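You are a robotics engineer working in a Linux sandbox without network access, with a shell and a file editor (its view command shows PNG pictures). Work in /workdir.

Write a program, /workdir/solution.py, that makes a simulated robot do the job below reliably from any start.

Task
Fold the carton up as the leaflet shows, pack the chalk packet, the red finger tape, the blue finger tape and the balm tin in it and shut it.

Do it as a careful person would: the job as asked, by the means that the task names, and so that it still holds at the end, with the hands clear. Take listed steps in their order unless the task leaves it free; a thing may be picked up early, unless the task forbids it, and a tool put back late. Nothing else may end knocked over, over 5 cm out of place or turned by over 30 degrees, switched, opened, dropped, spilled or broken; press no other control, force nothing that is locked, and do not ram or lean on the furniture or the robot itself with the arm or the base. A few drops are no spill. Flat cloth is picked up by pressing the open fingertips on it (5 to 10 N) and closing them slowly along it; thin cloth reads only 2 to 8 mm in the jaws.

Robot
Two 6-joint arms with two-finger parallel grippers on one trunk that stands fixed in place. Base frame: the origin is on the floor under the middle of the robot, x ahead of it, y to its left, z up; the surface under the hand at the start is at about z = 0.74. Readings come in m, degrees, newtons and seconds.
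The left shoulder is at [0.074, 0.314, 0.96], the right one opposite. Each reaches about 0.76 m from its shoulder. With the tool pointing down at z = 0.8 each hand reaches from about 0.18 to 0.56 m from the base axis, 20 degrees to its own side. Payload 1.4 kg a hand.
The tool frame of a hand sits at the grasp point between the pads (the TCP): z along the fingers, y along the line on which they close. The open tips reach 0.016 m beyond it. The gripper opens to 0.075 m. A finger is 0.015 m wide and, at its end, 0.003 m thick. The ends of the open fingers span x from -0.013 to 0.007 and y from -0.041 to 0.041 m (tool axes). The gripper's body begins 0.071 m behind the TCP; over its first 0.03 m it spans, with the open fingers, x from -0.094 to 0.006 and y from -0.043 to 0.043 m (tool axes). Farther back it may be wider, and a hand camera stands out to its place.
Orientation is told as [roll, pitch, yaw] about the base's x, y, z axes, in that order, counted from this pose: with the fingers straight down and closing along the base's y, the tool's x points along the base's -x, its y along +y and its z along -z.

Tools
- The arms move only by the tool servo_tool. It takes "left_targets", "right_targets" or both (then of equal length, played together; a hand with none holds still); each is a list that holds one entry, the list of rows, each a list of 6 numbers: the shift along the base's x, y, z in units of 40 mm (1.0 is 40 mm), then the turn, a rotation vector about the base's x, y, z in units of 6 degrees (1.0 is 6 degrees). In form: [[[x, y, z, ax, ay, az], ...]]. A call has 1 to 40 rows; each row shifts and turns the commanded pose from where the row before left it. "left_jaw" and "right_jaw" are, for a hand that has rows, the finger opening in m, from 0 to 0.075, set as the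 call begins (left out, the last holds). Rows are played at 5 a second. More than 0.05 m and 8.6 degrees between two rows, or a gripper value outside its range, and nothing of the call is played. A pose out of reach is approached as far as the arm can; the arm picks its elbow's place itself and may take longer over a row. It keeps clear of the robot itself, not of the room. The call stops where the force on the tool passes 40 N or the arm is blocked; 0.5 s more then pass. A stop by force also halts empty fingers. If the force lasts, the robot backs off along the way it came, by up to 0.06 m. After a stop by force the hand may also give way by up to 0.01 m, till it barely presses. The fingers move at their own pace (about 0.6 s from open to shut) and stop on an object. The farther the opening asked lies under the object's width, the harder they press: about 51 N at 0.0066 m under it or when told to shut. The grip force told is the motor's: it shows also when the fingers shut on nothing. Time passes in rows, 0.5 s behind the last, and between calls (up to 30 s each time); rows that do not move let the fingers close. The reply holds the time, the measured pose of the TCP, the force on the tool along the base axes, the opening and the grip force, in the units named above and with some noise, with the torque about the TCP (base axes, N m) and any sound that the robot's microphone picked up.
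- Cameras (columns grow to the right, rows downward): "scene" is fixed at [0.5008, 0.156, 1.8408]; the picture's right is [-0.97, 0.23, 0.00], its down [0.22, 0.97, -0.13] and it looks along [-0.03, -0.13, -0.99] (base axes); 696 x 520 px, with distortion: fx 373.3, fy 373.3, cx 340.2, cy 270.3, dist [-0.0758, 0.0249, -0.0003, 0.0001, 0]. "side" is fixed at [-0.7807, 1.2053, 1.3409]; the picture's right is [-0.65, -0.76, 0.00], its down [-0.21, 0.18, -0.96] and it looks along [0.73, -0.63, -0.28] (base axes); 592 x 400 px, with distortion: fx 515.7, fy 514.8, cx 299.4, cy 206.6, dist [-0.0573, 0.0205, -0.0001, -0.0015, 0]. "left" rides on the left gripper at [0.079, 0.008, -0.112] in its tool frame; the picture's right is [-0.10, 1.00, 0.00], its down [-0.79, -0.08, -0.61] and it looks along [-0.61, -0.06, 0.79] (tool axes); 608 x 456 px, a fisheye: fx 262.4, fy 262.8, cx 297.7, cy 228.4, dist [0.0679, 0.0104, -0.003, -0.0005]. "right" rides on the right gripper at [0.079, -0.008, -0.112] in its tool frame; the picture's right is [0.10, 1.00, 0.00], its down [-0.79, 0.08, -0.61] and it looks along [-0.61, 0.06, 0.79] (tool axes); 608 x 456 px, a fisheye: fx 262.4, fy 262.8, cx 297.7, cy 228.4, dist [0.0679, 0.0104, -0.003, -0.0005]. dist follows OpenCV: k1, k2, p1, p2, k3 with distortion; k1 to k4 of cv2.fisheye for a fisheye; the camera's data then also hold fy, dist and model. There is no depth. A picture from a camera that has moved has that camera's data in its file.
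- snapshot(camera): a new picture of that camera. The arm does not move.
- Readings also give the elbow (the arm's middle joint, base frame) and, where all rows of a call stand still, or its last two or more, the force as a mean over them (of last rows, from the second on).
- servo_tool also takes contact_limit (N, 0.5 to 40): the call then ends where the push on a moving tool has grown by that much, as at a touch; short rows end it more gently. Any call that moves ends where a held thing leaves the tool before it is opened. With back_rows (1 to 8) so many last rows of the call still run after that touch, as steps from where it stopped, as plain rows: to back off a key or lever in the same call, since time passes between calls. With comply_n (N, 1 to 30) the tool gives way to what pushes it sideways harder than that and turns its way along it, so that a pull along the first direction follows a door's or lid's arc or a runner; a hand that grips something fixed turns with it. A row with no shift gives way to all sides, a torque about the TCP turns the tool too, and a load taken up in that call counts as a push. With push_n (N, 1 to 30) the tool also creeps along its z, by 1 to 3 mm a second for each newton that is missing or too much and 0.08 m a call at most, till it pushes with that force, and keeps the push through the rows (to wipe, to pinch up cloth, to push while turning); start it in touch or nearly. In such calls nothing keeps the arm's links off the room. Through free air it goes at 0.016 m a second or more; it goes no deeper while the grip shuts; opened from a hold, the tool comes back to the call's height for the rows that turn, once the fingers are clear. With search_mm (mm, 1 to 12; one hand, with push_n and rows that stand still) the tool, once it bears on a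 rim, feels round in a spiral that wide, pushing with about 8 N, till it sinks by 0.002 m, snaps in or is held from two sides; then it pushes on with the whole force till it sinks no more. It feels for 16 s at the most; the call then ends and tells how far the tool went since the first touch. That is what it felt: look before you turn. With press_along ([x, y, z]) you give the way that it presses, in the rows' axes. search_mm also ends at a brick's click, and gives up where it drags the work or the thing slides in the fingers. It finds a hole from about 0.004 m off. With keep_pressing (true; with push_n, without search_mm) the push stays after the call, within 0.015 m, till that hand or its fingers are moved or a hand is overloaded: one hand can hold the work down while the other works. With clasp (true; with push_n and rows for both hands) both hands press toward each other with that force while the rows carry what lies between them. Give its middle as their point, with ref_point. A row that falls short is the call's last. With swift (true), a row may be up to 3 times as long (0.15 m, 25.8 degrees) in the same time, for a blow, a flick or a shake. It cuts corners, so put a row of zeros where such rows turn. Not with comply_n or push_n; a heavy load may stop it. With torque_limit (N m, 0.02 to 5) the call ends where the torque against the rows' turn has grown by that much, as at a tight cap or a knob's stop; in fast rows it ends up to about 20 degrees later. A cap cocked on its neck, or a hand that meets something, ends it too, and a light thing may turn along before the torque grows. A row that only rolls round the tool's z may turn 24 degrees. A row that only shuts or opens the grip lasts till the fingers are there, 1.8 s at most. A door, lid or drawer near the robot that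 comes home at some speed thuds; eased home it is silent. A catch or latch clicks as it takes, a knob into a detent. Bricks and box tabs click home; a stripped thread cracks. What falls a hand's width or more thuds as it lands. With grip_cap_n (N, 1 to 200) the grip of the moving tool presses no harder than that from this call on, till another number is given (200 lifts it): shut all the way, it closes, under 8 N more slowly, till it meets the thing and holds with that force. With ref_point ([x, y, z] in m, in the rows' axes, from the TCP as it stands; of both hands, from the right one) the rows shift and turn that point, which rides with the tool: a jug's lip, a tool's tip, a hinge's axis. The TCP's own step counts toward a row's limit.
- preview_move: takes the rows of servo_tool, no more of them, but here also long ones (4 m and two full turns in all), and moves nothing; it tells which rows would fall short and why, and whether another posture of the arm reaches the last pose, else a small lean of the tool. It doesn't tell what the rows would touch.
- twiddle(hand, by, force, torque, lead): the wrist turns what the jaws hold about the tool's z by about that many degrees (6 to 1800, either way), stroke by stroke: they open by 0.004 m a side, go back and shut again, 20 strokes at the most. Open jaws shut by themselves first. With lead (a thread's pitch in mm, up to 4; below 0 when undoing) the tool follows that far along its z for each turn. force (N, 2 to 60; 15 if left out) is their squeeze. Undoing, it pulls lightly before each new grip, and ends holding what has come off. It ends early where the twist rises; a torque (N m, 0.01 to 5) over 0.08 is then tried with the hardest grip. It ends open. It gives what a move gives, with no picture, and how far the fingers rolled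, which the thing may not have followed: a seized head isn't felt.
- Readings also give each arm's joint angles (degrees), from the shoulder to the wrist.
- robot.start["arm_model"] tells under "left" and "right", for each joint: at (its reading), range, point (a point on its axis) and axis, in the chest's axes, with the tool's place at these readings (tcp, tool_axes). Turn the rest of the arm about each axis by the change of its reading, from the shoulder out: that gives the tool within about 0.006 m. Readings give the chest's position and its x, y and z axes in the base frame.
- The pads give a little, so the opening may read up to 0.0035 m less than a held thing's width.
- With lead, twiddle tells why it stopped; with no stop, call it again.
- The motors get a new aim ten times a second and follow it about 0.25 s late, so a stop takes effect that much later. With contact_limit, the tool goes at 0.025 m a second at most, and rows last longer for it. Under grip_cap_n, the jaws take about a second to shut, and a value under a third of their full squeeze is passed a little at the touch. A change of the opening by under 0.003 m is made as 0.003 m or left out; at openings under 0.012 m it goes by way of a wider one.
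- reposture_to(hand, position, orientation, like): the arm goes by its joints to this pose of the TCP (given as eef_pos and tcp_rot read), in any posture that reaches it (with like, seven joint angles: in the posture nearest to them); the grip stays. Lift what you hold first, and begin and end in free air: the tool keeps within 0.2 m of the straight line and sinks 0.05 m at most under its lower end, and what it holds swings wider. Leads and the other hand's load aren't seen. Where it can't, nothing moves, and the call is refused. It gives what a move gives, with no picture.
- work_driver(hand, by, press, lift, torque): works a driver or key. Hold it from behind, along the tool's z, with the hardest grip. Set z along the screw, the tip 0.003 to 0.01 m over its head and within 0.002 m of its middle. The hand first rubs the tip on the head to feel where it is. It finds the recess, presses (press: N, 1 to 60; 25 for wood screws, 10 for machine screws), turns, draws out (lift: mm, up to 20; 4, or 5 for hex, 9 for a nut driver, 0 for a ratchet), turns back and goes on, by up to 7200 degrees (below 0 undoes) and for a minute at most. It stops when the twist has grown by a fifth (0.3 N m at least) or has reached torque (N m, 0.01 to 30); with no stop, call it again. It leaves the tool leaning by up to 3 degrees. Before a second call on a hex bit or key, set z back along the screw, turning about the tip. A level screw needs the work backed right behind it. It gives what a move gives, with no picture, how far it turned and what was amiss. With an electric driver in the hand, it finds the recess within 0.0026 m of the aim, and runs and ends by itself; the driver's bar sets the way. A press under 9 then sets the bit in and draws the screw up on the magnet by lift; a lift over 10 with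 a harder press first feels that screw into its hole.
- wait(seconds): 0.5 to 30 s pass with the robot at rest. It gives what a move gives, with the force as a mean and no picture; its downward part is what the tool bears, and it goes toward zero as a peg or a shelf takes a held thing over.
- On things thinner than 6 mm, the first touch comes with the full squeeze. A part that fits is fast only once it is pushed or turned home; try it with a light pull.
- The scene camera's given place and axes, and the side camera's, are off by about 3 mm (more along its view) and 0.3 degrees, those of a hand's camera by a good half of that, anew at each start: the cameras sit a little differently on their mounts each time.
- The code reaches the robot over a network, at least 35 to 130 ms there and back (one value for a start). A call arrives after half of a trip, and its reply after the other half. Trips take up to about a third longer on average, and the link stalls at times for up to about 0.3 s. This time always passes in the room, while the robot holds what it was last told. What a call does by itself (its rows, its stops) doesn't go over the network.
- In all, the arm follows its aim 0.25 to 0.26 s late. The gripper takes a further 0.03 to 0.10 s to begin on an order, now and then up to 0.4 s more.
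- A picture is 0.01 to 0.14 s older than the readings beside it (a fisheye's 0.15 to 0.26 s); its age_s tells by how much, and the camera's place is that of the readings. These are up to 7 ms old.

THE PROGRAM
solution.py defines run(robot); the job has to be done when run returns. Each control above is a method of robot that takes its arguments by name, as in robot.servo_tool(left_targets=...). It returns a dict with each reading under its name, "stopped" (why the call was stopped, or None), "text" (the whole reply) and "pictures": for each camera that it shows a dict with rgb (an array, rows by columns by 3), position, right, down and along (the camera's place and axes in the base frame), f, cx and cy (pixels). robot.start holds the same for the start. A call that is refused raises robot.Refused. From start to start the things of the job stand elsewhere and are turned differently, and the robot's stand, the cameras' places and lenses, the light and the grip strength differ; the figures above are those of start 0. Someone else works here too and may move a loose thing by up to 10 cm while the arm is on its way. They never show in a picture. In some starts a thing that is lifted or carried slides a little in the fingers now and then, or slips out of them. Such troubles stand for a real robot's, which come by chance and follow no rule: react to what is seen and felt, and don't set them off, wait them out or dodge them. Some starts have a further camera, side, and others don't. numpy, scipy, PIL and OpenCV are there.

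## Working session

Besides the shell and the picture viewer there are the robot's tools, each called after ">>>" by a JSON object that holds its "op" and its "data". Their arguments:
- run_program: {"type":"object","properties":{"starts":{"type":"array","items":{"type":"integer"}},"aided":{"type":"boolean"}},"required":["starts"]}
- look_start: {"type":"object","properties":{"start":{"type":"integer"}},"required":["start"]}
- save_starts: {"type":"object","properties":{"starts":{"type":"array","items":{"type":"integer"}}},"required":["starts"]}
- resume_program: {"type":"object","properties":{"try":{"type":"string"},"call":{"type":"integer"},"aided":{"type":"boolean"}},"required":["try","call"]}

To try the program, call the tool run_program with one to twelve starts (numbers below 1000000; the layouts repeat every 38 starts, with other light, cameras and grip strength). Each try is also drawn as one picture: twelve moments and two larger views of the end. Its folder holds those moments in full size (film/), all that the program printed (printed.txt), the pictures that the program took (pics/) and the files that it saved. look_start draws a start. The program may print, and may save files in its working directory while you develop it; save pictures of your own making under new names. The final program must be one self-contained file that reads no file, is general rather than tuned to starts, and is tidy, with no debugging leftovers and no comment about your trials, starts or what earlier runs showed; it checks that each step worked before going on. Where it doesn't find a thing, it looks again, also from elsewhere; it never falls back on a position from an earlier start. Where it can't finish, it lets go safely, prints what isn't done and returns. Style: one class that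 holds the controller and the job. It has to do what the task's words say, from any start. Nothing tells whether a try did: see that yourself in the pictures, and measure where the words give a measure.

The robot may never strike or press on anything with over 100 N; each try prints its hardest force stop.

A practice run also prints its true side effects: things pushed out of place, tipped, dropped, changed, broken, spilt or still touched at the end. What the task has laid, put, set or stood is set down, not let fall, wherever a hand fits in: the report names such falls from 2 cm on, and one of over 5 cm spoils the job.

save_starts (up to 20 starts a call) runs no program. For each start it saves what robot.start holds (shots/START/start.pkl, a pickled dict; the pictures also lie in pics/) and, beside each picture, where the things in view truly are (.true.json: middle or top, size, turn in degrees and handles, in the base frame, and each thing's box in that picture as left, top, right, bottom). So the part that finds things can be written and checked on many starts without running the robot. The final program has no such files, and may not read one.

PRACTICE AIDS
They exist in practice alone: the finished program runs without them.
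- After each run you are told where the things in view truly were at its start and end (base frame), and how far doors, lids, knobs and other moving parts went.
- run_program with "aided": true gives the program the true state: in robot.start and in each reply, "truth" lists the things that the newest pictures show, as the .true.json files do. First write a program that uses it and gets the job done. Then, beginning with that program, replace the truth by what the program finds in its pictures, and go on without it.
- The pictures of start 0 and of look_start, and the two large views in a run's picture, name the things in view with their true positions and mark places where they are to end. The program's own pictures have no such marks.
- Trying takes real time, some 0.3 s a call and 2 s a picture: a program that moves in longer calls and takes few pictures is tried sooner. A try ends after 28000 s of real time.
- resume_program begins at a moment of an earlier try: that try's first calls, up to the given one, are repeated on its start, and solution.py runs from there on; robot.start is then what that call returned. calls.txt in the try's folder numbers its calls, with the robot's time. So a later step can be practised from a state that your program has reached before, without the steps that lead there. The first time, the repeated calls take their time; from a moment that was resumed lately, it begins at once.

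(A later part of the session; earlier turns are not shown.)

```bash
cd /workdir && cat src/c_arm.py
```

```text
    # ------------------------------------------------------------------ the arms

    def make_arm(self, hand):
        start = self.robot.start
        model = start["arm_model"][hand]
        origin, chest = np.array(start["chest position"]), np.array(start["chest axes"]).T
        return SimpleNamespace(
            zero=np.radians(model["at"])[JOINTS], limits=np.radians(model["range"])[JOINTS],
            points=np.array(model["point"])[JOINTS] @ chest.T + origin,
            axes=np.array([unit(chest @ model["axis"][j]) for j in JOINTS]),
            tcp=chest @ model["tcp"] + origin, turn=square(chest @ np.array(model["tool_axes"]).T),
            error=np.zeros(len(ARM_ERROR)), droop=np.zeros(6), post=None)

    def chain(self, hand, q):
        """By the told model: TCP, tool axes, Jacobian, and the joints' places and axes."""
        arm = self.arms[hand]
        turn, shift, points, axes = np.eye(3), np.zeros(3), [], []
        for point, axis, step in zip(arm.points, arm.axes, spin(arm.axes * (q - arm.zero)[:, None])):
            points.append(turn @ point + shift)
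            axes.append(turn @ axis)
            shift = shift + turn @ (point - step @ point)
            turn = turn @ step
        tcp, points, axes = turn @ arm.tcp + shift, np.array(points), np.array(axes)
        return tcp, turn @ arm.turn, np.vstack([np.cross(axes, tcp - points).T, axes.T]), points, axes

    def true_pose(self, hand, q, error=None):
        """Where the tool truly is when the joints read q."""
        e = self.arms[hand].error if error is None else error
        tcp, turn, _, points, axes = self.chain(hand, q)
        centres = np.vstack([(points[1:4] + points[2:5]) / 2, points[4], tcp + turn @ [-0.044, 0, -0.1]])
        mass = np.cumsum(LINK_MASS[::-1])[::-1]
        moment = np.cumsum((centres * LINK_MASS[:, None])[::-1], 0)[::-1] - mass[:, None] * points[1:]
        weight = (axes[1:] * np.cross(moment, -9.81 * UP)).sum(1)[:4] - [9, 5, 0.5, 0]
        tcp, turn, _, points, _ = self.chain(hand, q + e[:6] + np.r_[0, e[6:10] * weight, 0])
        tcp = tcp + e[15:17] @ (points[2:4] - points[1:3])
        tilt = spin(np.r_[e[13:15], 0])
        return points[0] + tilt @ (tcp - points[0]) + e[10:13], tilt @ turn

    def solve(self, hand, tcp, turn, q):
        """The joint readings near q that truly give this pose, or None if it is out of reach."""
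        limits = self.arms[hand].limits
        for _ in range(50):
            here, axes = self.true_pose(hand, q)
            miss = np.r_[tcp - here, 0.2 * between(axes, turn)]
            if np.linalg.norm(miss) < 2e-4:
                return q
            jacobian = self.chain(hand, q)[2] * np.repeat([1, 0.2], 3)[:, None]
            step = np.linalg.solve(jacobian.T @ jacobian + 1e-5 * np.eye(6), jacobian.T @ miss)
            q = np.clip(q + step * min(1, 0.4 / np.abs(step).max()), limits[:, 0] + 0.05, limits[:, 1] - 0.05)
        return None

    def posture(self, hand, way):
        """The usual, elbow-up joint angles for a point of a path, or None."""
        foot = self.arms[hand].points[0]
        heading = np.arctan2(way.at[1] - foot[1], way.at[0] - foot[0])
        first = self.arms[hand].axes[0, 2] * heading
        return self.solve(hand, way.at - way.turn @ way.spot, way.turn,
                          np.r_[first, np.radians([30, 100, 30, 90, 0])])

    def clear_of_room(self, way):
        """Whether the hand keeps off the wall and off the leaflet, which leans back from its foot."""
        points = hull(way)
        shadow = points[:, :2] - (points[:, 2:] - TABLE) * X[:2]
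        return (points[:, 1].min() > self.wall + 0.005
                and np.linalg.norm(shadow[:, None] - self.leaflet[:, :2], axis=2).min(initial=1) > 0.004)

    def hindrance(self, hand, ways, elbow=40):
        """What keeps the arm from following the ways in comfort: "reach", "body", or None."""
        arm, q, rows = self.arms[hand], self.posture(hand, ways[0]), []
        tcp, turn = self.chain(hand, arm.command)[:2]
        for way in ways:
            q = None if q is None else self.solve(hand, way.at - way.turn @ way.spot, way.turn, q)
            if q is None or q[2] < np.radians(elbow) or not self.clear_of_room(way):
                return "reach"
            command = q + way.force @ self.lever(hand, q, way.spot) * (1 / STIFFNESS + FLEX)
            if np.minimum(command - arm.limits[:, 0], arm.limits[:, 1] - command).min() < np.radians(4):
                return "reach"
            to, axes = self.chain(hand, command)[:2]
            to = to - CHEST_MARGIN * X * (to[0] < 0.35)
            if (to + GRIPPER_CORNERS @ axes.T)[:, 0].min() < CHEST_FRONT:
                return "body"
            rows.append(np.r_[(to - tcp) / 0.04, np.degrees(between(turn, axes)) / 6].tolist())
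            tcp, turn = to, axes
        text = self.call("preview_move", **{hand + "_targets": [rows]})["text"]
        return None if "would fall" not in text else "body" if "robot's body" in text else "reach"

    def choose(self, hand, plans, elbow=40):
        """The first of the plans (each a list of ways) that suits the arm."""
        hindrances = []
        for ways in plans:
            hindrances.append(self.hindrance(hand, ways, elbow))
            if not hindrances[-1]:
                return ways
        raise OutOfReach(hand, "body" in hindrances)

    def joints(self, hand):
        """The joint readings, sharpened by the finer reading of the tool's pose."""
        q = np.radians(self.now[hand + "_joint angles"])[JOINTS]
        tcp, turn, jacobian, _, _ = self.chain(hand, q)
        read = Rotation.from_euler("xyz", self.now[hand + "_tcp_rot"], degrees=True).as_matrix() @ DOWN
        miss = np.r_[self.now[hand + "_eef_pos"] - tcp, between(turn, read)]
        return q + np.clip(0.5 * np.linalg.lstsq(jacobian, miss, rcond=1e-2)[0], -0.002, 0.002)

    def load(self, hand):
        """The joint torques that go into pushing on something."""
        arm = self.arms[hand]
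        return STIFFNESS * (arm.command - self.joints(hand) - FRICTION * arm.heading - arm.droop)

    def pose(self, hand):
        return self.true_pose(hand, self.joints(hand) - FLEX * self.load(hand))

    def place_of(self, hand, spot=TIP):
        tcp, turn = self.pose(hand)
        return tcp + turn @ spot

    def lever(self, hand, q, spot):
        """The Jacobian of a spot of the tool."""
        _, turn, jacobian, _, _ = self.chain(hand, q)
        return jacobian[:3] + np.cross(jacobian[3:].T, turn @ spot).T

    def push(self, hand, spot=TIP):
        """The force with which the spot pushes, told mostly by the joints with least friction."""
        weight = 1 / (FRICTION * STIFFNESS)
        lever = self.lever(hand, self.joints(hand), spot)
        return np.linalg.lstsq(lever.T * weight[:, None], self.load(hand) * weight, rcond=None)[0]

    def aim(self, hand, spot=TIP):
        """The last point of the hand's path."""
        tcp, turn = self.true_pose(hand, self.arms[hand].goal)
        return Way(tcp + turn @ spot, turn, self.arms[hand].force, spot)

    def width(self, hand):
        return self.now[hand + "_width"]

    def call(self, control, **arguments):
        try:
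            reply = getattr(self.robot, control)(**arguments)
        except self.robot.Refused as refusal:
            raise Fault(f"{control} was refused: {refusal}") from refusal
        if "left_eef_pos" in reply:
            self.now = reply
        self.clicks += sum(heard.count("click") for heard in re.findall(r"heard:.*", reply["text"]))
        return reply

    def take_over(self, hand):
        """Plan on from where the arm reads, as the robot does after a stop."""
        arm = self.arms[hand]
        arm.goal = arm.command = self.joints(hand)
        arm.heading, arm.force, arm.spot, arm.post = np.zeros(6), np.zeros(3), TIP, None

    def line(self, hand, ways, step, degrees):
        """Rows (joints, force, spot) along straight lines through the ways; joints bridge what is out of reach."""
        q, last = self.arms[hand].goal, self.aim(hand, ways[0].spot)
        rows, skipped = [np.r_[q, last.force, last.spot]], 0
        for way in ways:
            turn = between(last.turn, way.turn)
            count = int(np.ceil(max(np.linalg.norm(way.at - last.at) / step, 1e-3,
                                    np.degrees(np.linalg.norm(turn)) / degrees,
                                    np.linalg.norm(way.force - last.force) / 3)))
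            for part in np.arange(1, count + 1) / count:
                at, force, spot = (last[k] + part * (way[k] - last[k]) for k in (0, 2, 3))
                axes = spin(turn * part) @ last.turn
                q = (self.posture(hand, Way(at, axes, spot=spot)) if skipped
                     else self.solve(hand, at - axes @ spot, axes, rows[-1][:6]))
                if q is not None and q[2] > STRAIGHT_ELBOW:
                    rows += list(np.linspace(rows[-1], np.r_[q, force, spot], skipped + 2)[1:])
                    skipped = 0
                elif part < 1:
                    skipped += 1
                else:
                    raise Fault(f"the {hand} hand cannot reach {at.round(3)}")
            last = way
        return rows[1:]

    def move(self, paths, step=0.02, degrees=5, jaws=None, cap=None):
        """Move one hand or both along their ways, by at most `step` and `degrees` a row."""
        self.play({hand: self.line(hand, [ways] if isinstance(ways, Way) else ways, step, degrees)
                   for hand, ways in paths.items()}, jaws, cap)

    def grip(self, hand, opening, cap=None, rows=5):
        arm = self.arms[hand]
        self.play({hand: [np.r_[arm.goal, arm.force, arm.spot]] * rows}, {hand: opening}, cap, ease=False)

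    def play(self, plans, jaws=None, cap=None, ease=True):
        """Play planned rows; the command leads them by what friction, droop and the push will take."""
        commands, ends = {}, {}
        longest = max(len(plan) for plan in plans.values())
        beat = np.arange(longest + 3 if ease and longest > 1 else longest)
        pace = np.minimum(1, np.minimum((beat + 1) / 2.5, (len(beat) - beat) / 4)) if ease else np.ones(longest)
        for hand, plan in plans.items():
            arm = self.arms[hand]
            plan = np.array([np.r_[arm.goal, arm.force, arm.spot]] + list(plan))
            along = np.cumsum(pace) / pace.sum() * (len(plan) - 1)
            plan = np.stack([np.interp(along, np.arange(len(plan)), column) for column in plan.T], 1)
            goal, heading, commands[hand] = arm.goal, arm.heading, []
            for q, force, spot in zip(plan[:, :6], plan[:, 6:9], plan[:, 9:]):
                heading, goal = np.clip(heading + (q - goal) / np.radians(0.15), -1, 1), q
                command = (q + FRICTION * heading + arm.droop
                           + force @ self.lever(hand, q, spot) * (1 / STIFFNESS + FLEX))
                commands[hand].append(np.clip(command, arm.limits[:, 0] + 0.02, arm.limits[:, 1] - 0.02))
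            ends[hand] = dict(goal=goal, heading=heading, force=force, spot=spot, post=None)
        extras = {hand + "_jaw": float(np.clip(opening, 0, JAW)) for hand, opening in (jaws or {}).items()}
        self.send(commands, dict(extras, grip_cap_n=cap) if cap else extras)
        for hand, end in ends.items():
            vars(self.arms[hand]).update(end)

    def rows(self, hand, commands):
        """The rows of servo_tool that lead through these commanded joint angles."""
        poses = [self.chain(hand, q)[:2] for q in [self.arms[hand].command, *commands]]
        return np.array([np.r_[(b[0] - a[0]) / 0.04, np.degrees(between(a[1], b[1])) / 6]
                         for a, b in zip(poses, poses[1:])])

    def send(self, commands, extras):
        """Send commanded joint angles to the robot, as many at a time as it takes."""
        hands = list(commands)
        todo = np.array(list(commands.values()))
        while todo.shape[1]:
            rows = np.array([self.rows(hand, part) for hand, part in zip(hands, todo)])
            size = np.maximum(np.linalg.norm(rows[..., :3], axis=2) / 1.2, np.linalg.norm(rows[..., 3:], axis=2) / 1.4)
            split = size.max(0).astype(int) + 1
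            count = np.searchsorted(np.cumsum(split), 40, side="right")
            rows = np.repeat(rows[:, :count] / split[:count, None], split[:count], axis=1)
            order = {hand + "_targets": [part.tolist()] for hand, part in zip(hands, rows)}
            if np.abs(rows).max() > 1e-6 and "would fall" in self.call("preview_move", **order)["text"]:
                raise Fault("a move would fall short")
            stopped = self.call("servo_tool", **order, **extras)["stopped"]
            if not stopped:
                for hand, part in zip(hands, todo):
                    self.arms[hand].command = part[count - 1]
                todo = todo[:, count:]
                continue
            self.lost |= set(HANDS)
            if "held thing left" not in stopped:
                raise Fault(stopped)
            # Card that slides between the fingers stops both arms where they are: carry on from there.
            todo = todo[:, np.searchsorted(np.cumsum(split), int(re.search(r"row (\d+)", stopped)[1])):]
            todo = np.array([todo[hands.index(hand)] if hand in hands else
                             np.tile(self.arms[hand].command, (todo.shape[1], 1)) for hand in HANDS])
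            hands = list(HANDS)
            for hand in HANDS:
                self.arms[hand].command = self.joints(hand)

    def find_command(self, hand):
        """After a stop, tell the robot anew, in free air, which pose the hand is commanded to."""
        tcp, turn = self.chain(hand, self.arms[hand].command)[:2]
        angles = Rotation.from_matrix(turn @ DOWN.T).as_euler("xyz", degrees=True)
        self.call("reposture_to", hand=hand, position=tcp.tolist(), orientation=angles.tolist(),
                  like=list(self.now[hand + "_joint angles"]))
        self.lost.discard(hand)

    def lead(self, hand, steps, force, most, slack=0.006):
        """Push something along the steps, (way, direction), with whatever force it turns out to take."""
        for way, direction in steps:
            for _ in range(4):
                self.move({hand: way._replace(force=way.force + force * direction)}, step=0.01)
                lag = (way.at - self.place_of(hand, way.spot)) @ direction
                give = (direction @ self.lever(hand, self.arms[hand].goal, way.spot)) ** 2 @ (1 / STIFFNESS + FLEX)
                spent, force = force == most, np.clip(force + 0.7 * lag / give, 0, most)
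                if lag < slack or spent:
                    break
        return force
```

```bash
cd /workdir && cat src/d_see.py src/e_about.py
```

```text
    # ------------------------------------------------------------------ seeing

    def view(self, camera):
        """A new picture, with its colours taken against the table's and the camera's true place."""
        self.call("wait", seconds=0.5)
        view = develop(self.call("snapshot", camera=camera)["pictures"][camera])
        view.colour -= self.table_colour[camera]
        table = view.colour[(abs(view.colour) < [0.06, 0.06, 0.8]).all(2)]
        view.colour -= np.median(table, 0) if len(table) > 3000 else 0
        view.bare = self.edge + 0.012, self.foot - 0.005
        if camera in HANDS:
            self.arms[camera].droop += 0.12 * np.clip(self.load(camera) / STIFFNESS, -DEGREE, DEGREE)
            read_tcp, read_turn = self.chain(camera, self.joints(camera))[:2]
            tcp, turn = self.pose(camera)
            view.mount = read_turn.T @ (view.eye - read_tcp), read_turn.T @ view.axes
            view.eye, view.axes = tcp + turn @ (view.mount[0] + self.arms[camera].error[17:]), turn @ view.mount[1]
        return view

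    def fit(self, view, place, folds, doubt, reaches, parts=PARTS):
        """Shift the camera, the carton and its folds till the rims of the parts lie on the picture's edges.

        `doubt` tells how far each may be off: the camera's place and axes, the carton's place and
        heading, the folds that are not flat. Returns the new place and folds, and the share of the rims that fit.
        """
        sigma = np.repeat(doubt * np.array([1, DEGREE, 1, DEGREE, DEGREE]), [3, 3, 2, 1, len(PARTS)])
        sigma[9:] *= [folds[part] != 0 for part in PARTS]
        moved = np.zeros(len(sigma))
        for reach in reaches:
            turns, shifts = panel_frames(place, folds)
            seen = seek_rims(view, turns, shifts, reach, parts)
            if seen is None:
                return place, folds, 0
            axes = np.einsum("pij,pj->pi", turns, [np.cross(panel.outward, UP) for panel in PANELS.values()])
            pivots = shifts + np.einsum("pij,pj->pi", turns, [
                panel.outward * panel.crease + UP * CARD / 2 for panel in PANELS.values()])
            swing = (np.cross(seen.points[:, None] - pivots, seen.across[:, None]) * axes).sum(2)
            jacobian = seen.scale[:, None] * sigma * np.c_[
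                -seen.across, -np.cross(seen.points - view.eye, seen.across), seen.across[:, :2],
                np.cross(seen.points - shifts[0], seen.across)[:, 2], swing * CARRIES[seen.owner]]
            step, trust = np.zeros(len(sigma)), seen.found * seen.weight
            for spread in reach / 2, reach / 3, reach / 5, reach / 5:
                weight = trust / (1 + ((seen.offset - jacobian @ step) / spread) ** 2) ** 2 / 2
                covariance = np.linalg.inv(jacobian.T @ (jacobian * weight[:, None]) + np.eye(len(sigma)))
                step = covariance @ (jacobian.T @ (weight * seen.offset) - moved)
            agree = trust @ (abs(seen.offset - jacobian @ step) < 1.2)
            moved, step = moved + step, step * sigma
            view.eye, view.axes = view.eye + step[:3], spin(step[3:6]) @ view.axes
            view.doubt = (covariance * np.outer(sigma, sigma))[:6, :6]
            place = place + step[6:9] / [1, 1, DEGREE]
            folds = {part: folds[part] + change / DEGREE for part, change in zip(PARTS, step[9:])}
        return place, folds, agree / max(110, seen.weight @ np.maximum(seen.clear, seen.found))

    def find_folds(self, view, place, folds, spans, parts):
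        """The folds, within their spans, at which the parts' rims agree best with the picture."""
        def score(trial):
            seen = seek_rims(view, *panel_frames(place, trial), coarse, parts)
            agree = seen.weight @ (seen.found * (1 - (seen.offset / (coarse + 1)) ** 2) - 0.4 * seen.clear) if seen else 0
            return agree - 0.02 * sum(abs(trial[part] - folds[part]) for part in spans)

        coarse = 2.0 * len(spans)
        grid = product(*(np.arange(low, high + 1, coarse) for low, high in spans.values()))
        return max(({**folds, **dict(zip(spans, angles))} for angles in grid), key=score)

    def note(self, view, unsure):
        """Take the carton's place and folds from a hand's view; `unsure` gives spans for folds that have changed."""
        def carried(roots):
            return [part for part in PARTS if any(hangs_on(part, root) for root in roots)]

        def sought(place, folds):
            view.eye, view.axes = camera
            place, folds, _ = self.fit(view, place, folds, [0.001, 0.2, 0.015, 4, 2], (16, 10, 6, 3), sure)
            for number, spans in enumerate(searches):
                later = carried([part for others in searches[number + 1:] for part in others])
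                folds = self.find_folds(view, place, folds, spans, [part for part in carried(spans) if part not in later])
            view.eye, view.axes = camera
            place, folds, share = self.fit(view, place, folds, [0.001, 0.2, 0.005, 1, 4], (6, 4, 3, 2))
            return share - 0.08 * (np.linalg.norm((place - self.place)[:2]) > 0.04), place, folds, view.eye, view.axes

        # Two folds in a row are sought together; otherwise each by itself, from the base outward.
        searches = [unsure] if len(unsure) == 2 else [{part: span} for part, span in unsure.items()]
        sure = [part for part in PARTS if part not in carried(unsure)]
        guesses = [self.folds] + [{**self.folds, **{part: np.interp(share, [0, 1], span) for part, span in unsure.items()}}
                                  for share in (0.25, 0.45, 0.65) if unsure]
        camera, headings = (view.eye, view.axes), self.place[2] + np.arange(-36, 37, 3)
        best = sought(self.place, self.folds)
        for guess in guesses:
            if best[0] < FAIR_FIT + 0.1:
                view.eye, view.axes = camera
                place = match(view, card_solids(guess), "table", self.place, 0.14, headings, 0.004)[1]
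                best = max(best, sought(place, guess), key=lambda entry: entry[0])
        if best[0] < FAIR_FIT:
            self.place, self.folds = self.find_carton(self.overview(), guesses, headings)
            raise Fault("the carton does not look as expected")
        _, self.place, self.folds, view.eye, view.axes = best

    def overview(self):
        """Two views of the scene camera; the arms hide different parts of the table in them."""
        views = []
        for aside in 0.13, HOME[1]:
            for hand in HANDS:
                self.rise(hand, TABLE + 0.19)
            self.move({hand: Way(np.r_[HOME[0], aside * side, TABLE + 0.19], DOWN) for hand, side in HANDS.items()},
                      step=0.03, degrees=7)
            views.append(self.view("scene"))
        return views

    def find_carton(self, views, guesses, headings):
        """The carton's place in the scene camera's views, and the best of the guesses of its folds."""
        found = [(*match(view, card_solids(folds), "table", TABLE_MIDDLE, (0.25, 0.35), headings, 0.008), view, folds)
                 for view in views for folds in guesses]
        score, place, view, folds = max(found, key=lambda entry: entry[0])
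        if score < 0.5:
            raise Fault("the carton is not to be seen")
        return self.fit(view, place, folds, [0, 0, 0.02, 5, 5], (6, 3, 2))[0], folds

    def find_item(self, view, name, centre, span, cell):
        """The item's place, if the view shows it within the span of the centre."""
        item = ITEMS[name]
        score, place = match(view, item.solids, "ground", centre, span,
                             [0] if item.round else np.arange(0, 360, 10), cell, item.height)
        if score > 0.6:
            return match(view, item.solids, "ground", place, 3 * cell,
                         place[2] + ([0] if item.round else np.arange(-8, 9, 2)), cell / 2, item.height)
        return 0, None

    def find_items(self, views, names):
        for name in names:
            score, place = max((self.find_item(view, name, TABLE_MIDDLE, (0.36, 0.62), 0.003) for view in views),
                               key=lambda entry: entry[0])
            self.items.pop(name, None)
            if score > 0.65:
                self.items[name] = place

    def survey(self):
        """Find the blank, the things, the table's near edge, the wall on the right and the leaflet's foot."""
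        views = self.overview()
        self.place = self.find_carton(views, [self.folds], np.arange(0, 360, 4))[0]
        self.find_items(views, ITEMS)
        colours = [read(view, project(view, TABLE_GRID)) for view in views]
        table, card, white = (np.max([cv2.blur(likeness(colour, kind), (3, 3)) for colour in colours], 0) > 0.6
                              for kind in ("table", "card", "white"))
        self.ground = patches(cv2.dilate((table | card).astype(np.uint8), np.ones((3, 3))), 19, 19)
        x, y = TABLE_GRID[..., 0], TABLE_GRID[..., 1]
        table = patches(table & self.ground, 7, 7)
        self.edge = np.percentile(np.where(table, x, 1).min(0)[abs(y[0]) < 0.55], 12) - 0.005
        self.wall = np.percentile(np.where(table, y, 0).min(1)[abs(x[:, 0] - self.edge - 0.22) < 0.2], 15) - 0.005
        paper = white & ~self.ground & (x > self.place[0] + 0.14) & (abs(y) < 0.33)
        self.leaflet = TABLE_GRID[patches(cv2.morphologyEx(paper.astype(np.uint8), cv2.MORPH_CLOSE, np.ones((7, 7))), 40, 5)]
        ahead = self.leaflet[:, 0]
        self.foot = np.percentile(ahead[ahead < ahead.min() + 0.04], 5) if len(ahead) else np.inf

    def plan_work(self):
        """Choose where the carton is folded, with its lid to the nearer side, and which hand takes which end."""
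        lid_left = cos(self.place[2]) > 0
        self.front, self.back = ("right", "left") if lid_left else ("left", "right")
        self.near = -1 if lid_left else 1       # the side of the carton's own x that faces the robot
        y = max(-0.055, self.wall + 0.44) if lid_left else max(0.055, self.wall + 0.535)
        self.bench = np.array([max(np.clip(self.foot - 0.145, 0.395, 0.41), self.edge + 0.085), y, 0 if lid_left else 180])
        self.far_bench = np.r_[max(np.clip(self.foot - 0.165, 0.35, 0.385), self.edge + 0.04), self.bench[1:]]

    def viewpoint(self, hand, spread, high):
        """A pose, drawn at random, from which the hand sees the blank: all of it from high up, or as at work."""
        side, homeward = HANDS[hand], self.homeward(hand, self.at(0, 0.07))
        for _ in range(100):
            x, y, z, roll, lean, tilt = spread.uniform([-0.1, -0.08, 0.06, -25, 0, -25], [0.11, 0.22, 0.13, 115, 30, 45])
            point, camera = np.r_[self.bench[:2] + [x, side * y], TABLE], about(UP, -side * roll) @ -X
            if high:
                camera = about(UP, roll - 45) @ homeward
                point, z, lean, tilt = self.at(0, 0.07) + camera * (0.1 + x) + homeward * y / 2, 0.2, lean / 2, tilt / 2
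            way = raised(Way(point, slant(camera, lean, side * np.cross(UP, camera), tilt)), TABLE + z)
            if self.clear_of_room(way._replace(at=way.at + 0.03 * X)) and not self.hindrance(hand, [way], 50):
                return way
        raise Fault(f"the {hand} hand cannot get over the blank")

    def calibrate(self, hand, spread):
        """Learn how the arm is off its told model, from its camera's views of the flat blank."""
        def misfit(error):
            rows = []
            for q, view, weight in sights:
                tcp, turn = self.true_pose(hand, q, error * ARM_ERROR)
                eye = tcp + turn @ (view.mount[0] + (error * ARM_ERROR)[17:])
                rows.append(weight @ np.r_[eye - view.eye, between(view.axes, turn @ view.mount[1])])
            return np.r_[np.ravel(rows), error]

        arm, sights = self.arms[hand], []
        arm.error = np.zeros(len(ARM_ERROR))
        for _ in range(2 * SIGHTS):
            high = len(sights) < 5
            self.move({hand: self.viewpoint(hand, spread, high)}, step=0.025, degrees=7)
            view = self.view(hand)
            if high:
                seen = match(view, card_solids(self.folds), "table", self.place, 0.08,
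                             self.place[2] + np.arange(-12, 13, 2), 0.004)[1]
                twist = about(UP, self.place[2] - seen[2])
                view.eye, view.axes = np.r_[self.place[:2], 0] + twist @ (view.eye - np.r_[seen[:2], 0]), twist @ view.axes
            if self.fit(view, self.place, self.folds, [0.015, 4, 0, 0, 0], (20, 14, 10, 6, 3, 2))[2] < FAIR_FIT:
                continue
            weight = np.linalg.inv(np.linalg.cholesky(view.doubt + np.diag(UNEXPLAINED ** 2)))
            sights.append((self.joints(hand) - FLEX * self.load(hand), view, weight))
            if len(sights) in (2, 5, 9, 15, SIGHTS):
                result = least_squares(misfit, arm.error / ARM_ERROR, loss="soft_l1", f_scale=1.5, max_nfev=20)
                arm.error = result.x * ARM_ERROR
            if len(sights) == SIGHTS:
                return np.median(abs(result.fun)) < 1.5
        return False

    def get_bearings(self):
        def learn(attempt):
            self.survey()
            self.plan_work()
            for hand in list(unlearnt):
                if self.calibrate(hand, np.random.default_rng(attempt)):
                    unlearnt.remove(hand)
                self.withdraw(hand)

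        unlearnt = list(HANDS)
        self.persist("the cameras do not agree on where the carton is", lambda: None, lambda: not unlearnt, learn, 3)
    # ------------------------------------------------------------------ getting about the carton

    def at(self, x, y, z=0.0):
        """A point given in the carton's frame."""
        return np.r_[self.place[:2], TABLE] + about(UP, self.place[2]) @ [x, y, z]

    @property
    def lidward(self):
        return about(UP, self.place[2]) @ Y

    @property
    def robotward(self):
        return about(UP, self.place[2]) @ X * self.near

    def outward(self, hand):
        """From the carton toward the end that the hand works at."""
        return self.lidward if hand == self.back else -self.lidward

    def other(self, hand):
        return self.front if hand == self.back else self.back

    def clearance(self, start, end):
        """The level at which a hand passes over all that stands near the line between two points."""
        turns, shifts = panel_frames(self.place, self.folds)
        owner = RIMS[:, 6].astype(int)
        points = np.einsum("nij,nj->ni", turns[owner], RIMS[:, :3]) + shifts[owner] - start * [1, 1, 0]
        run = (end - start)[:2]
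        nearest = np.clip(points[:, :2] @ run / max(run @ run, 1e-9), 0, 1)[:, None] * run
        return points[np.linalg.norm(points[:, :2] - nearest, axis=1) < 0.11, 2].max(initial=TABLE + 0.025) + 0.025

    def homeward(self, hand, point):
        return unit(np.r_[self.arms[hand].points[0, :2] - point[:2], 0])

    def lifted(self, hand, way, level):
        """The way raised to the level; the fingers swing outward where the arm would not reach so high."""
        above, axis = raised(way, level), np.cross(UP, self.homeward(hand, way.at))
        for lean in range(8, 49, 8):
            q = self.posture(hand, above)
            if above.at[2] == way.at[2] or q is not None and q[2] > np.radians(27):
                break
            above = raised(way._replace(turn=about(axis, lean) @ way.turn), level)
        return above

    def rise(self, hand, level):
        """Stop pushing, and lift the hand to the level."""
        here = self.aim(hand, self.arms[hand].spot)
        if here.force.any() or hull(here)[:, 2].min() < level - 0.004:
            self.move({hand: [raised(here, 0), self.lifted(hand, here, level)]})

    def travel(self, hand, way, jaw=None):
        """Go over the top of everything to a point of a path, and come down on it."""
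        level = self.clearance(self.aim(hand).at, way.at)
        self.rise(hand, level)
        if hand in self.lost:
            self.find_command(hand)
        above = self.lifted(hand, way, level)
        self.move({hand: above}, step=0.03, degrees=7, **({} if jaw is None else dict(jaws={hand: jaw}, cap=200)))
        if above.at[2] > way.at[2] or way.force.any():
            self.move({hand: way}, step=0.012)

    def withdraw(self, hand):
        home = HOME * [1, HANDS[hand], 1]
        if np.linalg.norm((self.aim(hand).at - home)[:2]) > 0.01:
            self.travel(hand, Way(home, DOWN))

    def recover(self):
        """Let go of the card and get both hands up and out of each other's way, from wherever they are."""
        for hand in sorted(HANDS, key=lambda hand: self.arms[hand].post is not None):
            try:
                if hand in self.lost:
                    self.take_over(hand)
                if 0.002 < self.width(hand) < JAW - 0.005:
                    self.grip(hand, JAW, cap=200)
                self.rise(hand, TABLE + 0.13)
                if hand in self.lost:
                    self.find_command(hand)
                if self.place is not None:
                    self.withdraw(hand)
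            except Fault as fault:
                print(f"The {hand} hand could not draw back:", fault)

    def hold(self, hand, spot, tilt, force, inward=0):
        """Hold the carton down at a spot of its frame, with shut fingers that slant in from the hand's end."""
        if self.arms[hand].post != spot:
            turn = slant(self.robotward, 0, -self.outward(hand), tilt)
            self.travel(hand, Way(self.at(*spot) + 0.006 * UP, turn), 0)
            self.move({hand: Way(self.at(*spot), turn, -force * UP - inward * self.outward(hand))}, step=0.004)
            self.arms[hand].post = spot

    def peer(self, hand, way, unsure):
        """Look at the carton from a pose, or from nearer home if that is out of reach, and note what has changed."""
        homeward, level = self.homeward(hand, way.at), hull(way)[:, 2].min()
        askew = np.arctan2(np.cross(way.turn[:, 0], homeward)[2], way.turn[:, 0] @ homeward)
        ways = (raised(Way(way.at + homeward * short,
                           about(np.cross(UP, homeward), 250 * short) @ spin(UP * askew * share) @ way.turn), level)
                for short, share in ((0, 0), (0.015, 0), (-0.02, 0), (0.03, 0.15), (0.06, 0.4), (0.1, 0.8), (0.14, 1)))
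        self.travel(hand, self.choose(hand, ([way] for way in ways))[0], JAW)
        view = self.view(hand)
        self.note(view, unsure)
        return view

    def look(self, hand, spot, camera, unsure, lean=15):
        """Look at a spot of the carton's frame from a side."""
        point = self.at(*spot)
        self.peer(hand, raised(Way(point, slant(camera, lean)), max(TABLE + 0.09, self.clearance(point, point))), unsure)

    def fold(self, failure, look, done, act, tries):
        """Persist in a fold; where the work is out of reach, slide the carton a little."""
        def act_or_slide(attempt):
            try:
                act(attempt)
            except OutOfReach as trouble:
                self.recover()
                x = self.place[0] + (0.016 if trouble.too_near else -0.016)
                self.bring(np.r_[max(x, self.edge + 0.035), self.bench[1:]])

        self.persist(failure, look, done, act_or_slide, tries)

    def bring(self, goal):
        """Slide the carton to a place under a fingertip of each hand."""
        def miss():
            return np.r_[goal[:2] - self.place[:2], wrap(goal[2] - self.place[2])]

        def there():
            return (abs(miss()) < np.multiply([0.006, 0.012, 2.5], 1 + max(0, drags - 2) / 2)).all()

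        def drag(attempt):
            nonlocal drags
            shift = miss() * 0.6 ** (attempt - drags)       # a shorter drag after one that could not be made
            places = [self.place + shift * part for part in np.linspace(0, 1, 2 + int(abs(shift[2]) / 8))]
            paths = {}
            for hand, y in (self.front, -0.06), (self.back, 0.19):
                x = np.clip((self.at(0, y)[0] - goal[0]) * self.near * 0.6, -0.06, 0.06)
                points = [np.r_[place[:2], TABLE] + about(UP, place[2]) @ [x, y, CARD] for place in places]
                pull = unit(points[-1] - points[0]) * 5.5
                paths[hand] = self.choose(hand, (
                    [Way(point, slant(-X, lean), pull - 12 * UP) for point, lean in zip(points, np.linspace(*leans, len(points)))]
                    for leans in sorted(product((0, 12, 24), repeat=2), key=sum)))
            drags += 1
            for hand, ways in paths.items():
                self.travel(hand, Way(ways[0].at + 0.003 * UP, ways[0].turn), 0)
            self.move({hand: ways[0]._replace(force=-12 * UP) for hand, ways in paths.items()}, step=0.004)
            starts = {hand: self.place_of(hand) - ways[0].at for hand, ways in paths.items()}
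            self.move(paths, step=0.008)
            for _ in range(3):
                lags = {hand: (ways[-1].at + starts[hand] - self.place_of(hand)) * [1, 1, 0] for hand, ways in paths.items()}
                if max(map(np.linalg.norm, lags.values())) > 0.004:
                    self.move({hand: ways[-1]._replace(force=self.arms[hand].force + 170 * lags[hand].clip(-0.015, 0.015))
                               for hand, ways in paths.items()})
            ends = {hand: Way(np.r_[self.place_of(hand)[:2], TABLE + CARD], ways[-1].turn) for hand, ways in paths.items()}
            self.move({hand: [way._replace(force=-12 * UP), way, raised(way, TABLE + 0.08)] for hand, way in ends.items()})
            self.place = self.place + 0.9 * shift

        drags = 0
        self.persist("the carton does not slide into place",
                     lambda: self.look(self.front, (0, -0.06), self.outward(self.front), {}), there, drag, 10)
```

```bash
cd /workdir && cat src/f_fold.py
```

```text
    # ------------------------------------------------------------------ folding

    def crease(self, part, shift, camera):
        """The crease of a part whose parent lies flat, `shift` (x, y) along from its middle."""
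        panel = PANELS[part]
        return Crease(self.at(*(panel.outward * panel.crease)[:2] + shift, CARD / 2),
                      about(UP, self.place[2]) @ panel.outward, panel.width, camera)

    def start_fold(self, hand, crease, angle, squeeze):
        """Bend flat card up: one finger holds it down behind the crease, the other takes its edge, the hand rolls."""
        def plan(lean):
            turns = [slant(crease.camera, lean, crease.out, roll) for roll in (-2.2, 12, 23, 34)]
            return [Way(foot, turn, -26 * UP, finger(turn, -crease.out, JAW + 0.002)) for turn in turns]

        def heel(opening):
            return finger(level, -crease.out, opening + 0.002)

        def claw():
            return self.place_of(hand, finger(level, crease.out, self.width(hand))) @ crease.out

        foot = crease.at - crease.out * (JAW - crease.width * cos(angle) - 0.005) + CARD / 2 * UP
        level, *rolls = (way.turn for way in self.choose(hand, map(plan, (0, 12, 22, 28))))
        self.travel(hand, Way(foot + 0.006 * UP, level, spot=heel(JAW)), JAW)
        for share, force in (0.3, 12), (0.85, 26):
            spot = heel(JAW * share)
            self.move({hand: Way(foot + level @ (spot - heel(JAW)), level, -force * UP, spot)}, step=0.004)
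        for opening in 0.068, 0.063, 0.058:
            before = claw()
            self.grip(hand, opening, cap=200, rows=2)
            if before - claw() < 0.0025:
                break
        self.grip(hand, 0.035, cap=squeeze, rows=2)
        foot = np.r_[self.place_of(hand, heel(self.width(hand)))[:2], TABLE + CARD]
        for turn in rolls:
            self.move({hand: Way(foot, turn, -26 * UP - 3 * crease.out, heel(self.width(hand) - 0.002))},
                      degrees=2, jaws={hand: 0.035})
            if self.width(hand) < crease.width - 0.003:
                break
        self.move({hand: Way(foot, turn, -5 * UP, heel(self.width(hand)))}, jaws={hand: JAW}, cap=200)
        self.move({hand: [Way(foot + 0.004 * UP, turn, spot=heel(JAW)), Way(foot + 0.06 * UP, rolls[0], spot=heel(JAW))]})

    def swing(self, hand, crease, start, end, press=0, seconds=0, tilts=(7, 1, -5), leans=(15, 25), opening=JAW):
        """Push started card over its crease with the outer finger's pad, and press it there for a while."""
        def contact(angle, tilt=0):
            inset = min(np.interp(angle, [60, 110], [0.010, 0.012]), crease.width * sin(min(angle, 90)) - 0.002)
            if angle < 86 - tilt:
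                return crease.at + rising(out, angle) * crease.width - inset * (UP + out * sin(tilt))
            return crease.at + rising(out, angle) * (crease.width - inset) - rising(out, angle + 90) * CARD / 2

        def plan(tilt, lean):
            turn = slant(crease.camera, lean, -out, tilt)
            spot = finger(turn, out, opening) + 0.002 * X
            return [Way(contact(start, tilt) + out * 0.012, turn, spot=spot)] + [
                Way(contact(angle, tilt), turn, -rising(out, angle) * 5 * ramp(angle, 75, 35), spot) for angle in angles]

        out, last = crease.out, end - 15 * (press > 0)
        angles = np.linspace(start, last, 2 + int((last - start) / 16))
        first, touch, *ways = self.choose(hand, (plan(tilt, lean) for tilt in tilts for lean in leans))
        self.travel(hand, first, opening)
        self.move({hand: touch}, step=0.01)
        self.lead(hand, [(way, rising(out, angle + 90)) for way, angle in zip(ways, angles[1:])],
                  0.21 / crease.width * ramp(start, 95, 45), 8 if press else 12)
        if press:
            self.move({hand: first._replace(at=contact(end), force=unit(rising(out, end + 90) - UP) * press)}, step=0.004)
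        if seconds:
            self.call("wait", seconds=seconds)
        back = [crease.at + rising(out, angle) * (crease.width - 0.008) - rising(out, angle + 90) * CARD
                for angle in np.arange(end, 85, -12)]
        self.move({hand: [first._replace(at=at) for at in back + [crease.at + out * 0.012 + UP * 0.08]]}, step=0.015)

    def fold_sides(self):
        self.fold_side(-self.near)
        self.bring(self.bench)
        self.fold_side(self.near)

    def fold_side(self, sign):
        """Card springs back, so a side is folded well past upright, harder each time, till it stays."""
        hand, name = self.front, SIDE_NAMES[sign]
        side, press, unsure = f"{name} side", 12 if sign == self.near else 14.5, {}

        def act(attempt):
            nonlocal press
            crease, angle = self.crease(side, (0, -0.023), self.outward(hand)), self.folds[side]
            if angle < 17:
                unsure[side] = 0, angle + 40
                self.withdraw(self.back)
                self.start_fold(hand, crease, angle, 11 + attempt)
                return
            press = min(20, press + np.clip(0.6 * (89 - angle), 1, 3) * (angle > 70))
            unsure.update({side: (10, 110), f"{name} front ear": (-50, 10), f"{name} back ear": (-50, 10)})
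            self.hold(self.back, (0, 0.065, CARD), 30, 22)
            self.swing(hand, crease, min(angle, 75), 150, press, 15)

        self.fold(f"the {side} does not stay up", lambda: self.look_at_side(sign, unsure),
                  lambda: self.folds[side] > 86.5, act, 12)

    def look_at_side(self, sign, unsure):
        self.look(self.front, (0.04 * sign, -0.11), self.outward(self.front), unsure, 28)

    def fold_ears(self):
        for hand in self.back, self.front:
            self.withdraw(self.other(hand))
            for sign in self.near, -self.near:
                self.fold_ear(hand, sign)
        for sign in -self.near, self.near:
            self.right_side(sign)

    def right_side(self, sign):
        """A side that has sagged would hold its ears up in the way of the inner wall."""
        side, tries = f"{SIDE_NAMES[sign]} side", 0

        def act(_):
            nonlocal tries
            tries += 1
            self.hold(self.back, (0, 0.108, CARD), 30, 24)
            self.swing(self.front, self.crease(side, (0, -0.01), self.outward(self.front)), 72, 93 + 4 * tries)

        self.fold(f"the {side} sags", lambda: self.look_at_side(sign, {side: (66, 100)}),
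                  lambda: self.folds[side] > 87.5 - 2 * tries, act, 6)

    def fold_ear(self, hand, sign):
        back = hand == self.back
        ear = f"{SIDE_NAMES[sign]} {'back' if back else 'front'} ear"
        end, gap = 1 if back else -1, 0.014

        def act(_):
            nonlocal gap
            self.hold(self.other(hand), *(((0, -0.05, CARD), 30, 15) if back else ((0, 0.108, CARD), 30, 24)))
            corner = self.at(sign * 0.0965, end * 0.078)
            axes = self.outward(hand), -sign * self.near * self.robotward
            if self.folds[ear] < 30:
                self.start_ear(hand, corner, *axes, self.folds[ear])
            else:
                gap = max(0.007, gap - 0.004 * (self.folds[ear] > 65))
                self.squeeze_ear(hand, corner, *axes, min(self.folds[ear], 60), gap)

        self.fold(f"the {ear} does not stay in",
                  lambda: self.look(hand, (0.04 * sign, 0.11 * end), self.outward(hand), {ear: (-50, 120)}),
                  lambda: self.folds[ear] > 81, act, 8)

    def start_ear(self, hand, corner, ahead, inward, start):
        """Push an ear, which stands `ahead` from its corner, round to the inside with the outer finger's pad."""
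        def plan(yaw, lean, tilt):
            ways = []
            for angle in np.r_[start - 17, start - 3, np.linspace(start + 5, 85, 10), 60, 30]:
                twist = np.interp(angle, [0, 50], [0, yaw])
                across = inward * cos(angle) - ahead * sin(angle)
                facing = inward * cos(twist) - ahead * sin(twist)
                turn = slant(ahead * cos(twist) + inward * sin(twist), lean, facing, tilt)
                ways.append(Way(corner + (ahead * cos(angle) + inward * sin(angle)) * 0.047
                                - across * np.interp(angle - twist, [0, 60], [0.0015, 0.007])
                                + UP * np.interp(angle, [0, 60], [0.012, 0.02]),
                                turn, across * 2 * (1 < len(ways) < 12), finger(turn, -facing, 0.06)))
            return ways + [raised(ways[-1], TABLE + 0.065)]

        self.grip(hand, 0.06, cap=200, rows=3)
        ways = self.choose(hand, (plan(yaw, *tilts) for yaw in (35, 20, 5) for tilts in ((20, 8), (28, 8), (28, 3))))
        self.travel(hand, ways[0])
        self.move({hand: ways[1:12]}, step=0.012)
        self.move({hand: ways[12:]}, step=0.012)

    def squeeze_ear(self, hand, corner, ahead, inward, start, gap):
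        """Draw an ear on round with the inner finger, and squeeze it toward its side till `gap` is left.

        The finger rises on the way, which keeps the ear's lower corner from digging in.
        """
        def plan(yaw, lean, tilt):
            ways = []
            for angle, opening in zip(angles, [0.055] * 5 + [0.05, 0.044, 0.034, gap]):
                twist = np.interp(angle, [40, 105], [yaw, 0])
                across = inward * cos(angle) - ahead * sin(angle)
                turn = slant(ahead * cos(twist) + inward * sin(twist), lean, X, tilt)
                ways.append(Way(corner - inward * 0.001 + (ahead * cos(angle) + inward * sin(angle)) * 0.041
                                - across * 0.006 + UP * np.interp(angle, [start, 100], [0.015, 0.028]), turn,
                                across * np.interp(angle, [start, 70, 100, 130], [0, 1.5, 1.5, 0]),
                                finger(turn, inward, opening + 0.004)))
            return ways

        angles = [start - 25, start, 65, 80, 100, 115, 130, 145, 180 - np.degrees(np.arcsin((gap - 0.006) / 0.041))]
        self.grip(hand, 0.055, cap=200, rows=3)
        ways = self.choose(hand, (plan(yaw, *tilts) for yaw in (30, 15, 0)
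                                  for tilts in ((20, 0), (28, 0), (20, -6), (28, 6), (28, 12))))
        self.travel(hand, ways[0])
        self.move({hand: ways[1:5]}, step=0.012)
        self.move({hand: ways[5:7]}, step=0.008, jaws={hand: 0.044})
        self.move({hand: ways[7:]}, step=0.008, jaws={hand: gap})
        self.move({hand: raised(ways[-1], TABLE + 0.067)}, step=0.008, jaws={hand: gap + 0.012})

    def fold_front(self):
        """The inner wall is started first, so that a finger gets under it and it leads the roll."""
        hand, clicks, unsure, pressed = self.front, self.clicks, {}, False

        def bent(*parts):
            return sum(self.folds[part] for part in parts)

        def look():
            if self.clicks > clicks:
                unsure.clear()
                self.folds.update({"front wall": 90, "wall top": 88, "inner wall": 92})
            self.look(hand, (0, -0.12), self.robotward, unsure)

        def act(attempt):
            nonlocal pressed
            if bent("front wall") > 80 and bent("wall top", "inner wall") > 160:
                self.press_wall_top()
                pressed = True
            elif bent("front wall") < 20 and bent("wall top", "inner wall") < 18:
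                unsure["inner wall"] = 0, 50
                self.hold(self.back, (0, 0.108, CARD), 30, 24)
                crease = Crease(self.at(0.028 * self.near, -0.134, CARD / 2), -self.lidward, 0.05, self.robotward)
                self.start_fold(hand, crease, bent("wall top", "inner wall"), 11 + attempt)
            else:
                unsure.update({"front wall": (0, 100), "inner wall": (0, 120)})
                self.hold(self.back, (0.01 * self.near, 0.01, CARD), 18, 22)
                if bent("front wall") < 20:
                    self.lift_front()
                else:
                    self.roll_front()
                    self.folds.update({"front wall": 90, "wall top": 70, "inner wall": 105})

        self.fold("the inner wall's tabs do not click in", look, lambda: pressed and self.clicks > clicks, act, 12)

    def lift_front(self):
        """Get a finger under the inner wall's raised edge and push the front wall up past upright."""
        hand, out = self.front, -self.lidward
        bends = np.cumsum([self.folds[part] for part in ("front wall", "wall top", "inner wall")])
        widths = np.array([PANELS[part].width for part in ("front wall", "wall top", "inner wall")])
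        length = widths @ (cos(bends) - sin(bends)) + 0.0045
        turn = slant(self.robotward, 0, -out, 45)
        spot = finger(turn, out, JAW)
        self.travel(hand, Way(self.at(0, -0.0935 - widths @ cos(bends), 0.005), turn, spot=spot), JAW)
        self.move({hand: Way(self.at(0, -0.0815 - length, 0.005), turn, -out * 2, spot)}, step=0.01)
        self.move({hand: [Way(self.at(0, -0.0815) + rising(out, angle) * np.interp(angle, [4, 30, 100], [length, 0.072, 0.07]),
                              turn, rising(out, angle + 90) * 3.5 * min(1, angle / 20)
                              - rising(out, angle) * 2 * ramp(angle, 60, 30), spot)
                          for angle in np.linspace(8, 105, 16)]}, step=0.01)
        self.move({hand: [Way(self.at(0, y, z), turn, spot=spot) for y, z in ((-0.11, 0.07), (-0.15, 0.075), (-0.17, 0.12))]})

    def roll_front(self):
        """Roll the inner wall over the ears with the inner finger, close to its crease, and squeeze it upright."""
        hand, inward = self.front, self.lidward

        def way(y, z, opening, force=0 * UP, tilt=25):
            turn = slant(self.robotward, 0, inward, tilt)
            return Way(self.at(0, y, z), turn, force, finger(turn, inward, opening + 0.002))

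        def rolling(bend, wall, opening, force):
            top = np.clip(bend - 33, 0, 90)
            return way(-0.0815 - 0.0492 * cos(wall) + 0.0067 * sin(top) + 0.013 * sin(bend) - 0.002 * cos(bend),
                       0.0015 + 0.0492 * sin(wall) + 0.0067 * cos(top) + 0.013 * cos(bend) + 0.002 * sin(bend),
                       opening, force)

        if self.folds["wall top"] + self.folds["inner wall"] < 50:
            opening, push = 0.045, 0
            self.travel(hand, way(-0.15, 0.068, opening), opening)
            self.move({hand: [way(-0.12, 0.068, opening), rolling(20, 90, opening, rising(inward, -10) * 4)]}, step=0.01)
            for bend, force in (45, 11), (65, 13):
                self.move({hand: rolling(bend, 90, opening, rising(inward, -bend) * force)}, step=0.005)
        else:       # card that is bent already would slide from under the inner finger, so the outer one raises the wall
            self.travel(hand, way(-0.15, 0.064, 0.037, tilt=45), 0.037)
            self.lead(hand, [(way(y, 0.064, 0.037, tilt=45), inward) for y in (-0.1, -0.08, -0.066, -0.056)], 1, 6, slack=0.003)
            opening, push = 0.028, 3
        for more in 0, 3, 6, 9:
            pressing = rolling(82, 88, opening, (push + more) * inward - (14 + more) * UP)
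            self.move({hand: pressing}, step=0.005, jaws={hand: opening})
            if self.place_of(hand, pressing.spot)[2] < TABLE + 0.051:
                break
        else:
            self.rise(hand, TABLE + 0.1)
            raise Fault("the inner wall does not go over the ears")
        self.move({hand: rolling(90, 88, 0.026, -14 * UP)}, step=0.005, jaws={hand: 0.026})
        for z, tilt in (0.044, 22), (0.036, 15), (0.026, 8):
            self.move({hand: way(-0.083 + 0.026 * cos(tilt), z, 0.026, -13 * UP, tilt)}, step=0.005)
        for z, opening in (0.02, 0.016), (0.016, 0.009):
            self.move({hand: Way(self.at(0, -0.078, z), slant(self.robotward), -8 * UP)}, step=0.006, jaws={hand: opening})
        self.grip(hand, 0.009, rows=4)
        self.move({hand: Way(self.at(0, -0.078, 0.012), slant(self.robotward))})
        for opening in 0.03, 0.06:
            self.grip(hand, opening, rows=4)
        self.rise(hand, TABLE + 0.1)

    def press_wall_top(self):
        """Press the rolled wall down over each of its tabs, so that they click into the base."""
        hand, turn = self.front, slant(self.outward(self.front))
        self.withdraw(self.back)
        for x in -0.04, 0.04:
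            self.travel(hand, Way(self.at(x, -0.078, 0.06), turn), 0)
            for force in 7, 16, 26:
                self.move({hand: Way(self.at(x, -0.078, 0.053), turn, -force * UP)})

    def crease_lid(self):
        """The wings and the flap need the table behind the lid, so they are creased while it lies flat."""
        for sign in -self.near, self.near:
            self.crease_wing(sign)
        self.crease_flap()

    def crease_wing(self, sign):
        hand, wing, unsure = self.back, f"{SIDE_NAMES[sign]} wing", {}

        def act(attempt):
            angle = self.folds[wing]
            if angle < 17:
                unsure[wing] = 0, angle + 45
                self.withdraw(self.front)
                self.start_fold(hand, self.crease(wing, (0, 0.22), self.lidward), angle, 11 + attempt)
            else:
                unsure[wing] = 10, 110
                self.hold(self.front, (0, 0.16, CARD), 30, 22)
                self.swing(hand, self.crease(wing, (0, 0.245), self.lidward), min(angle, 75), 168, 14, 10 * (angle > 70))

        self.fold(f"the lid's {wing} does not stay up", lambda: self.look(hand, (0.05 * sign, 0.27), self.lidward, unsure, 22),
                  lambda: self.folds[wing] > 88.5, act, 10)

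    def crease_flap(self):
        """The flap is left short of square: its spring against the front wall is what keeps the lid shut."""
        hand, end, unsure = self.back, 112, {}

        def act(attempt):
            nonlocal end
            crease, angle = self.crease("flap", (0, 0), self.robotward), self.folds["flap"]
            if angle < 17:
                unsure["flap"] = 0, angle + 40
                self.withdraw(self.front)
                self.start_fold(hand, crease, angle, 11 + attempt)
            else:
                unsure["flap"] = 10, 90
                end = min(140, end + (56 - angle) / 0.6 * (angle > 38))
                self.hold(self.front, (0, 0.195, CARD), 30, 22)
                self.swing(hand, crease, angle, end, tilts=[35], leans=(0, 12), opening=0.04)

        self.fold("the flap does not stay up", lambda: self.look(hand, (0.05 * self.near, 0.3), self.robotward, unsure),
                  lambda: self.folds["flap"] > 49, act, 10)

    def fold_back(self):
        unsure = {}

        def act(_):
            self.hold(self.front, (0, -0.01, CARD), 20, 22)
            if self.folds["back wall"] < 10:
                unsure["back wall"] = 0, 30
                self.lift_lid()
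            else:
                unsure["back wall"] = 6, 60
                self.push_back_wall()

        turn = slant(self.robotward, 0, -self.lidward, 20)
        self.persist("the back wall does not come up",
                     lambda: self.peer(self.back, Way(self.at(0.07 * self.near, 0.3, 0.17), turn), unsure),
                     lambda: self.folds["back wall"] > 28, act, 6)

    def lift_lid(self):
        """Lift the lid by its near wing, so that it stays high enough for a finger to get under it."""
        hand, lidward, turn = self.back, self.lidward, slant(self.lidward)

        def way(angle, force=0):
            at = self.at(0.09 * self.near, 0.0815, CARD / 2) + rising(lidward, angle) * 0.12 + rising(lidward, angle + 90) * 0.018
            return Way(at, turn, force * (rising(lidward, angle + 90) * 2.5 + rising(lidward, angle) * 2))

        self.travel(hand, way(self.folds["back wall"]), 0.04)
        self.grip(hand, 0, cap=10)
        self.move({hand: [way(angle, 1) for angle in np.arange(8, 61, 8.5)]}, step=0.01)
        self.move({hand: [way(angle) for angle in (50, 40, 30)]}, step=0.01)
        self.grip(hand, 0.04, cap=200)
        self.move({hand: Way(way(30).at + 0.07 * UP - 0.03 * lidward, turn)})

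    def on_lid(self, wall, lid, distance):
        """A point of the lid's outside and the way to push there, with the back wall and the lid at these angles."""
        inward = rising(self.lidward, wall + lid + 90)
        return (self.at(0, 0.0815, CARD / 2) + rising(self.lidward, wall) * 0.049
                + rising(self.lidward, wall + lid) * distance - inward * 0.002), inward

    def push_back_wall(self):
        """Push the lid up from below till the back wall stands, and hold it so till the crease has set."""
        hand, lidward = self.back, self.lidward
        turn = slant(self.robotward, 0, -lidward, 45)
        spot = finger(turn, lidward, JAW)
        under = self.on_lid(self.folds["back wall"], self.folds["lid"], 0.153)[0]
        under[2] = max(TABLE + 0.006, under[2] - 0.028)
        self.travel(hand, Way(under + lidward * 0.04, turn, spot=spot), JAW)
        self.move({hand: Way(under - lidward * 0.018, turn, spot=spot)}, step=0.015)
        steps = [self.on_lid(angle, 5, 0.128) for angle in (*range(15, 86, 10), 93)]
        self.lead(hand, [(Way(at, turn, spot=spot), inward) for at, inward in steps], 1.5, 5)
        self.call("wait", seconds=15)
        self.move({hand: [Way(self.on_lid(angle, 0, 0.128)[0], turn, spot=spot) for angle in range(80, 29, -10)]}, step=0.01)
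        self.move({hand: Way(self.at(0, 0.32, 0.1), turn, spot=spot)})
        self.folds["back wall"] = 42
```

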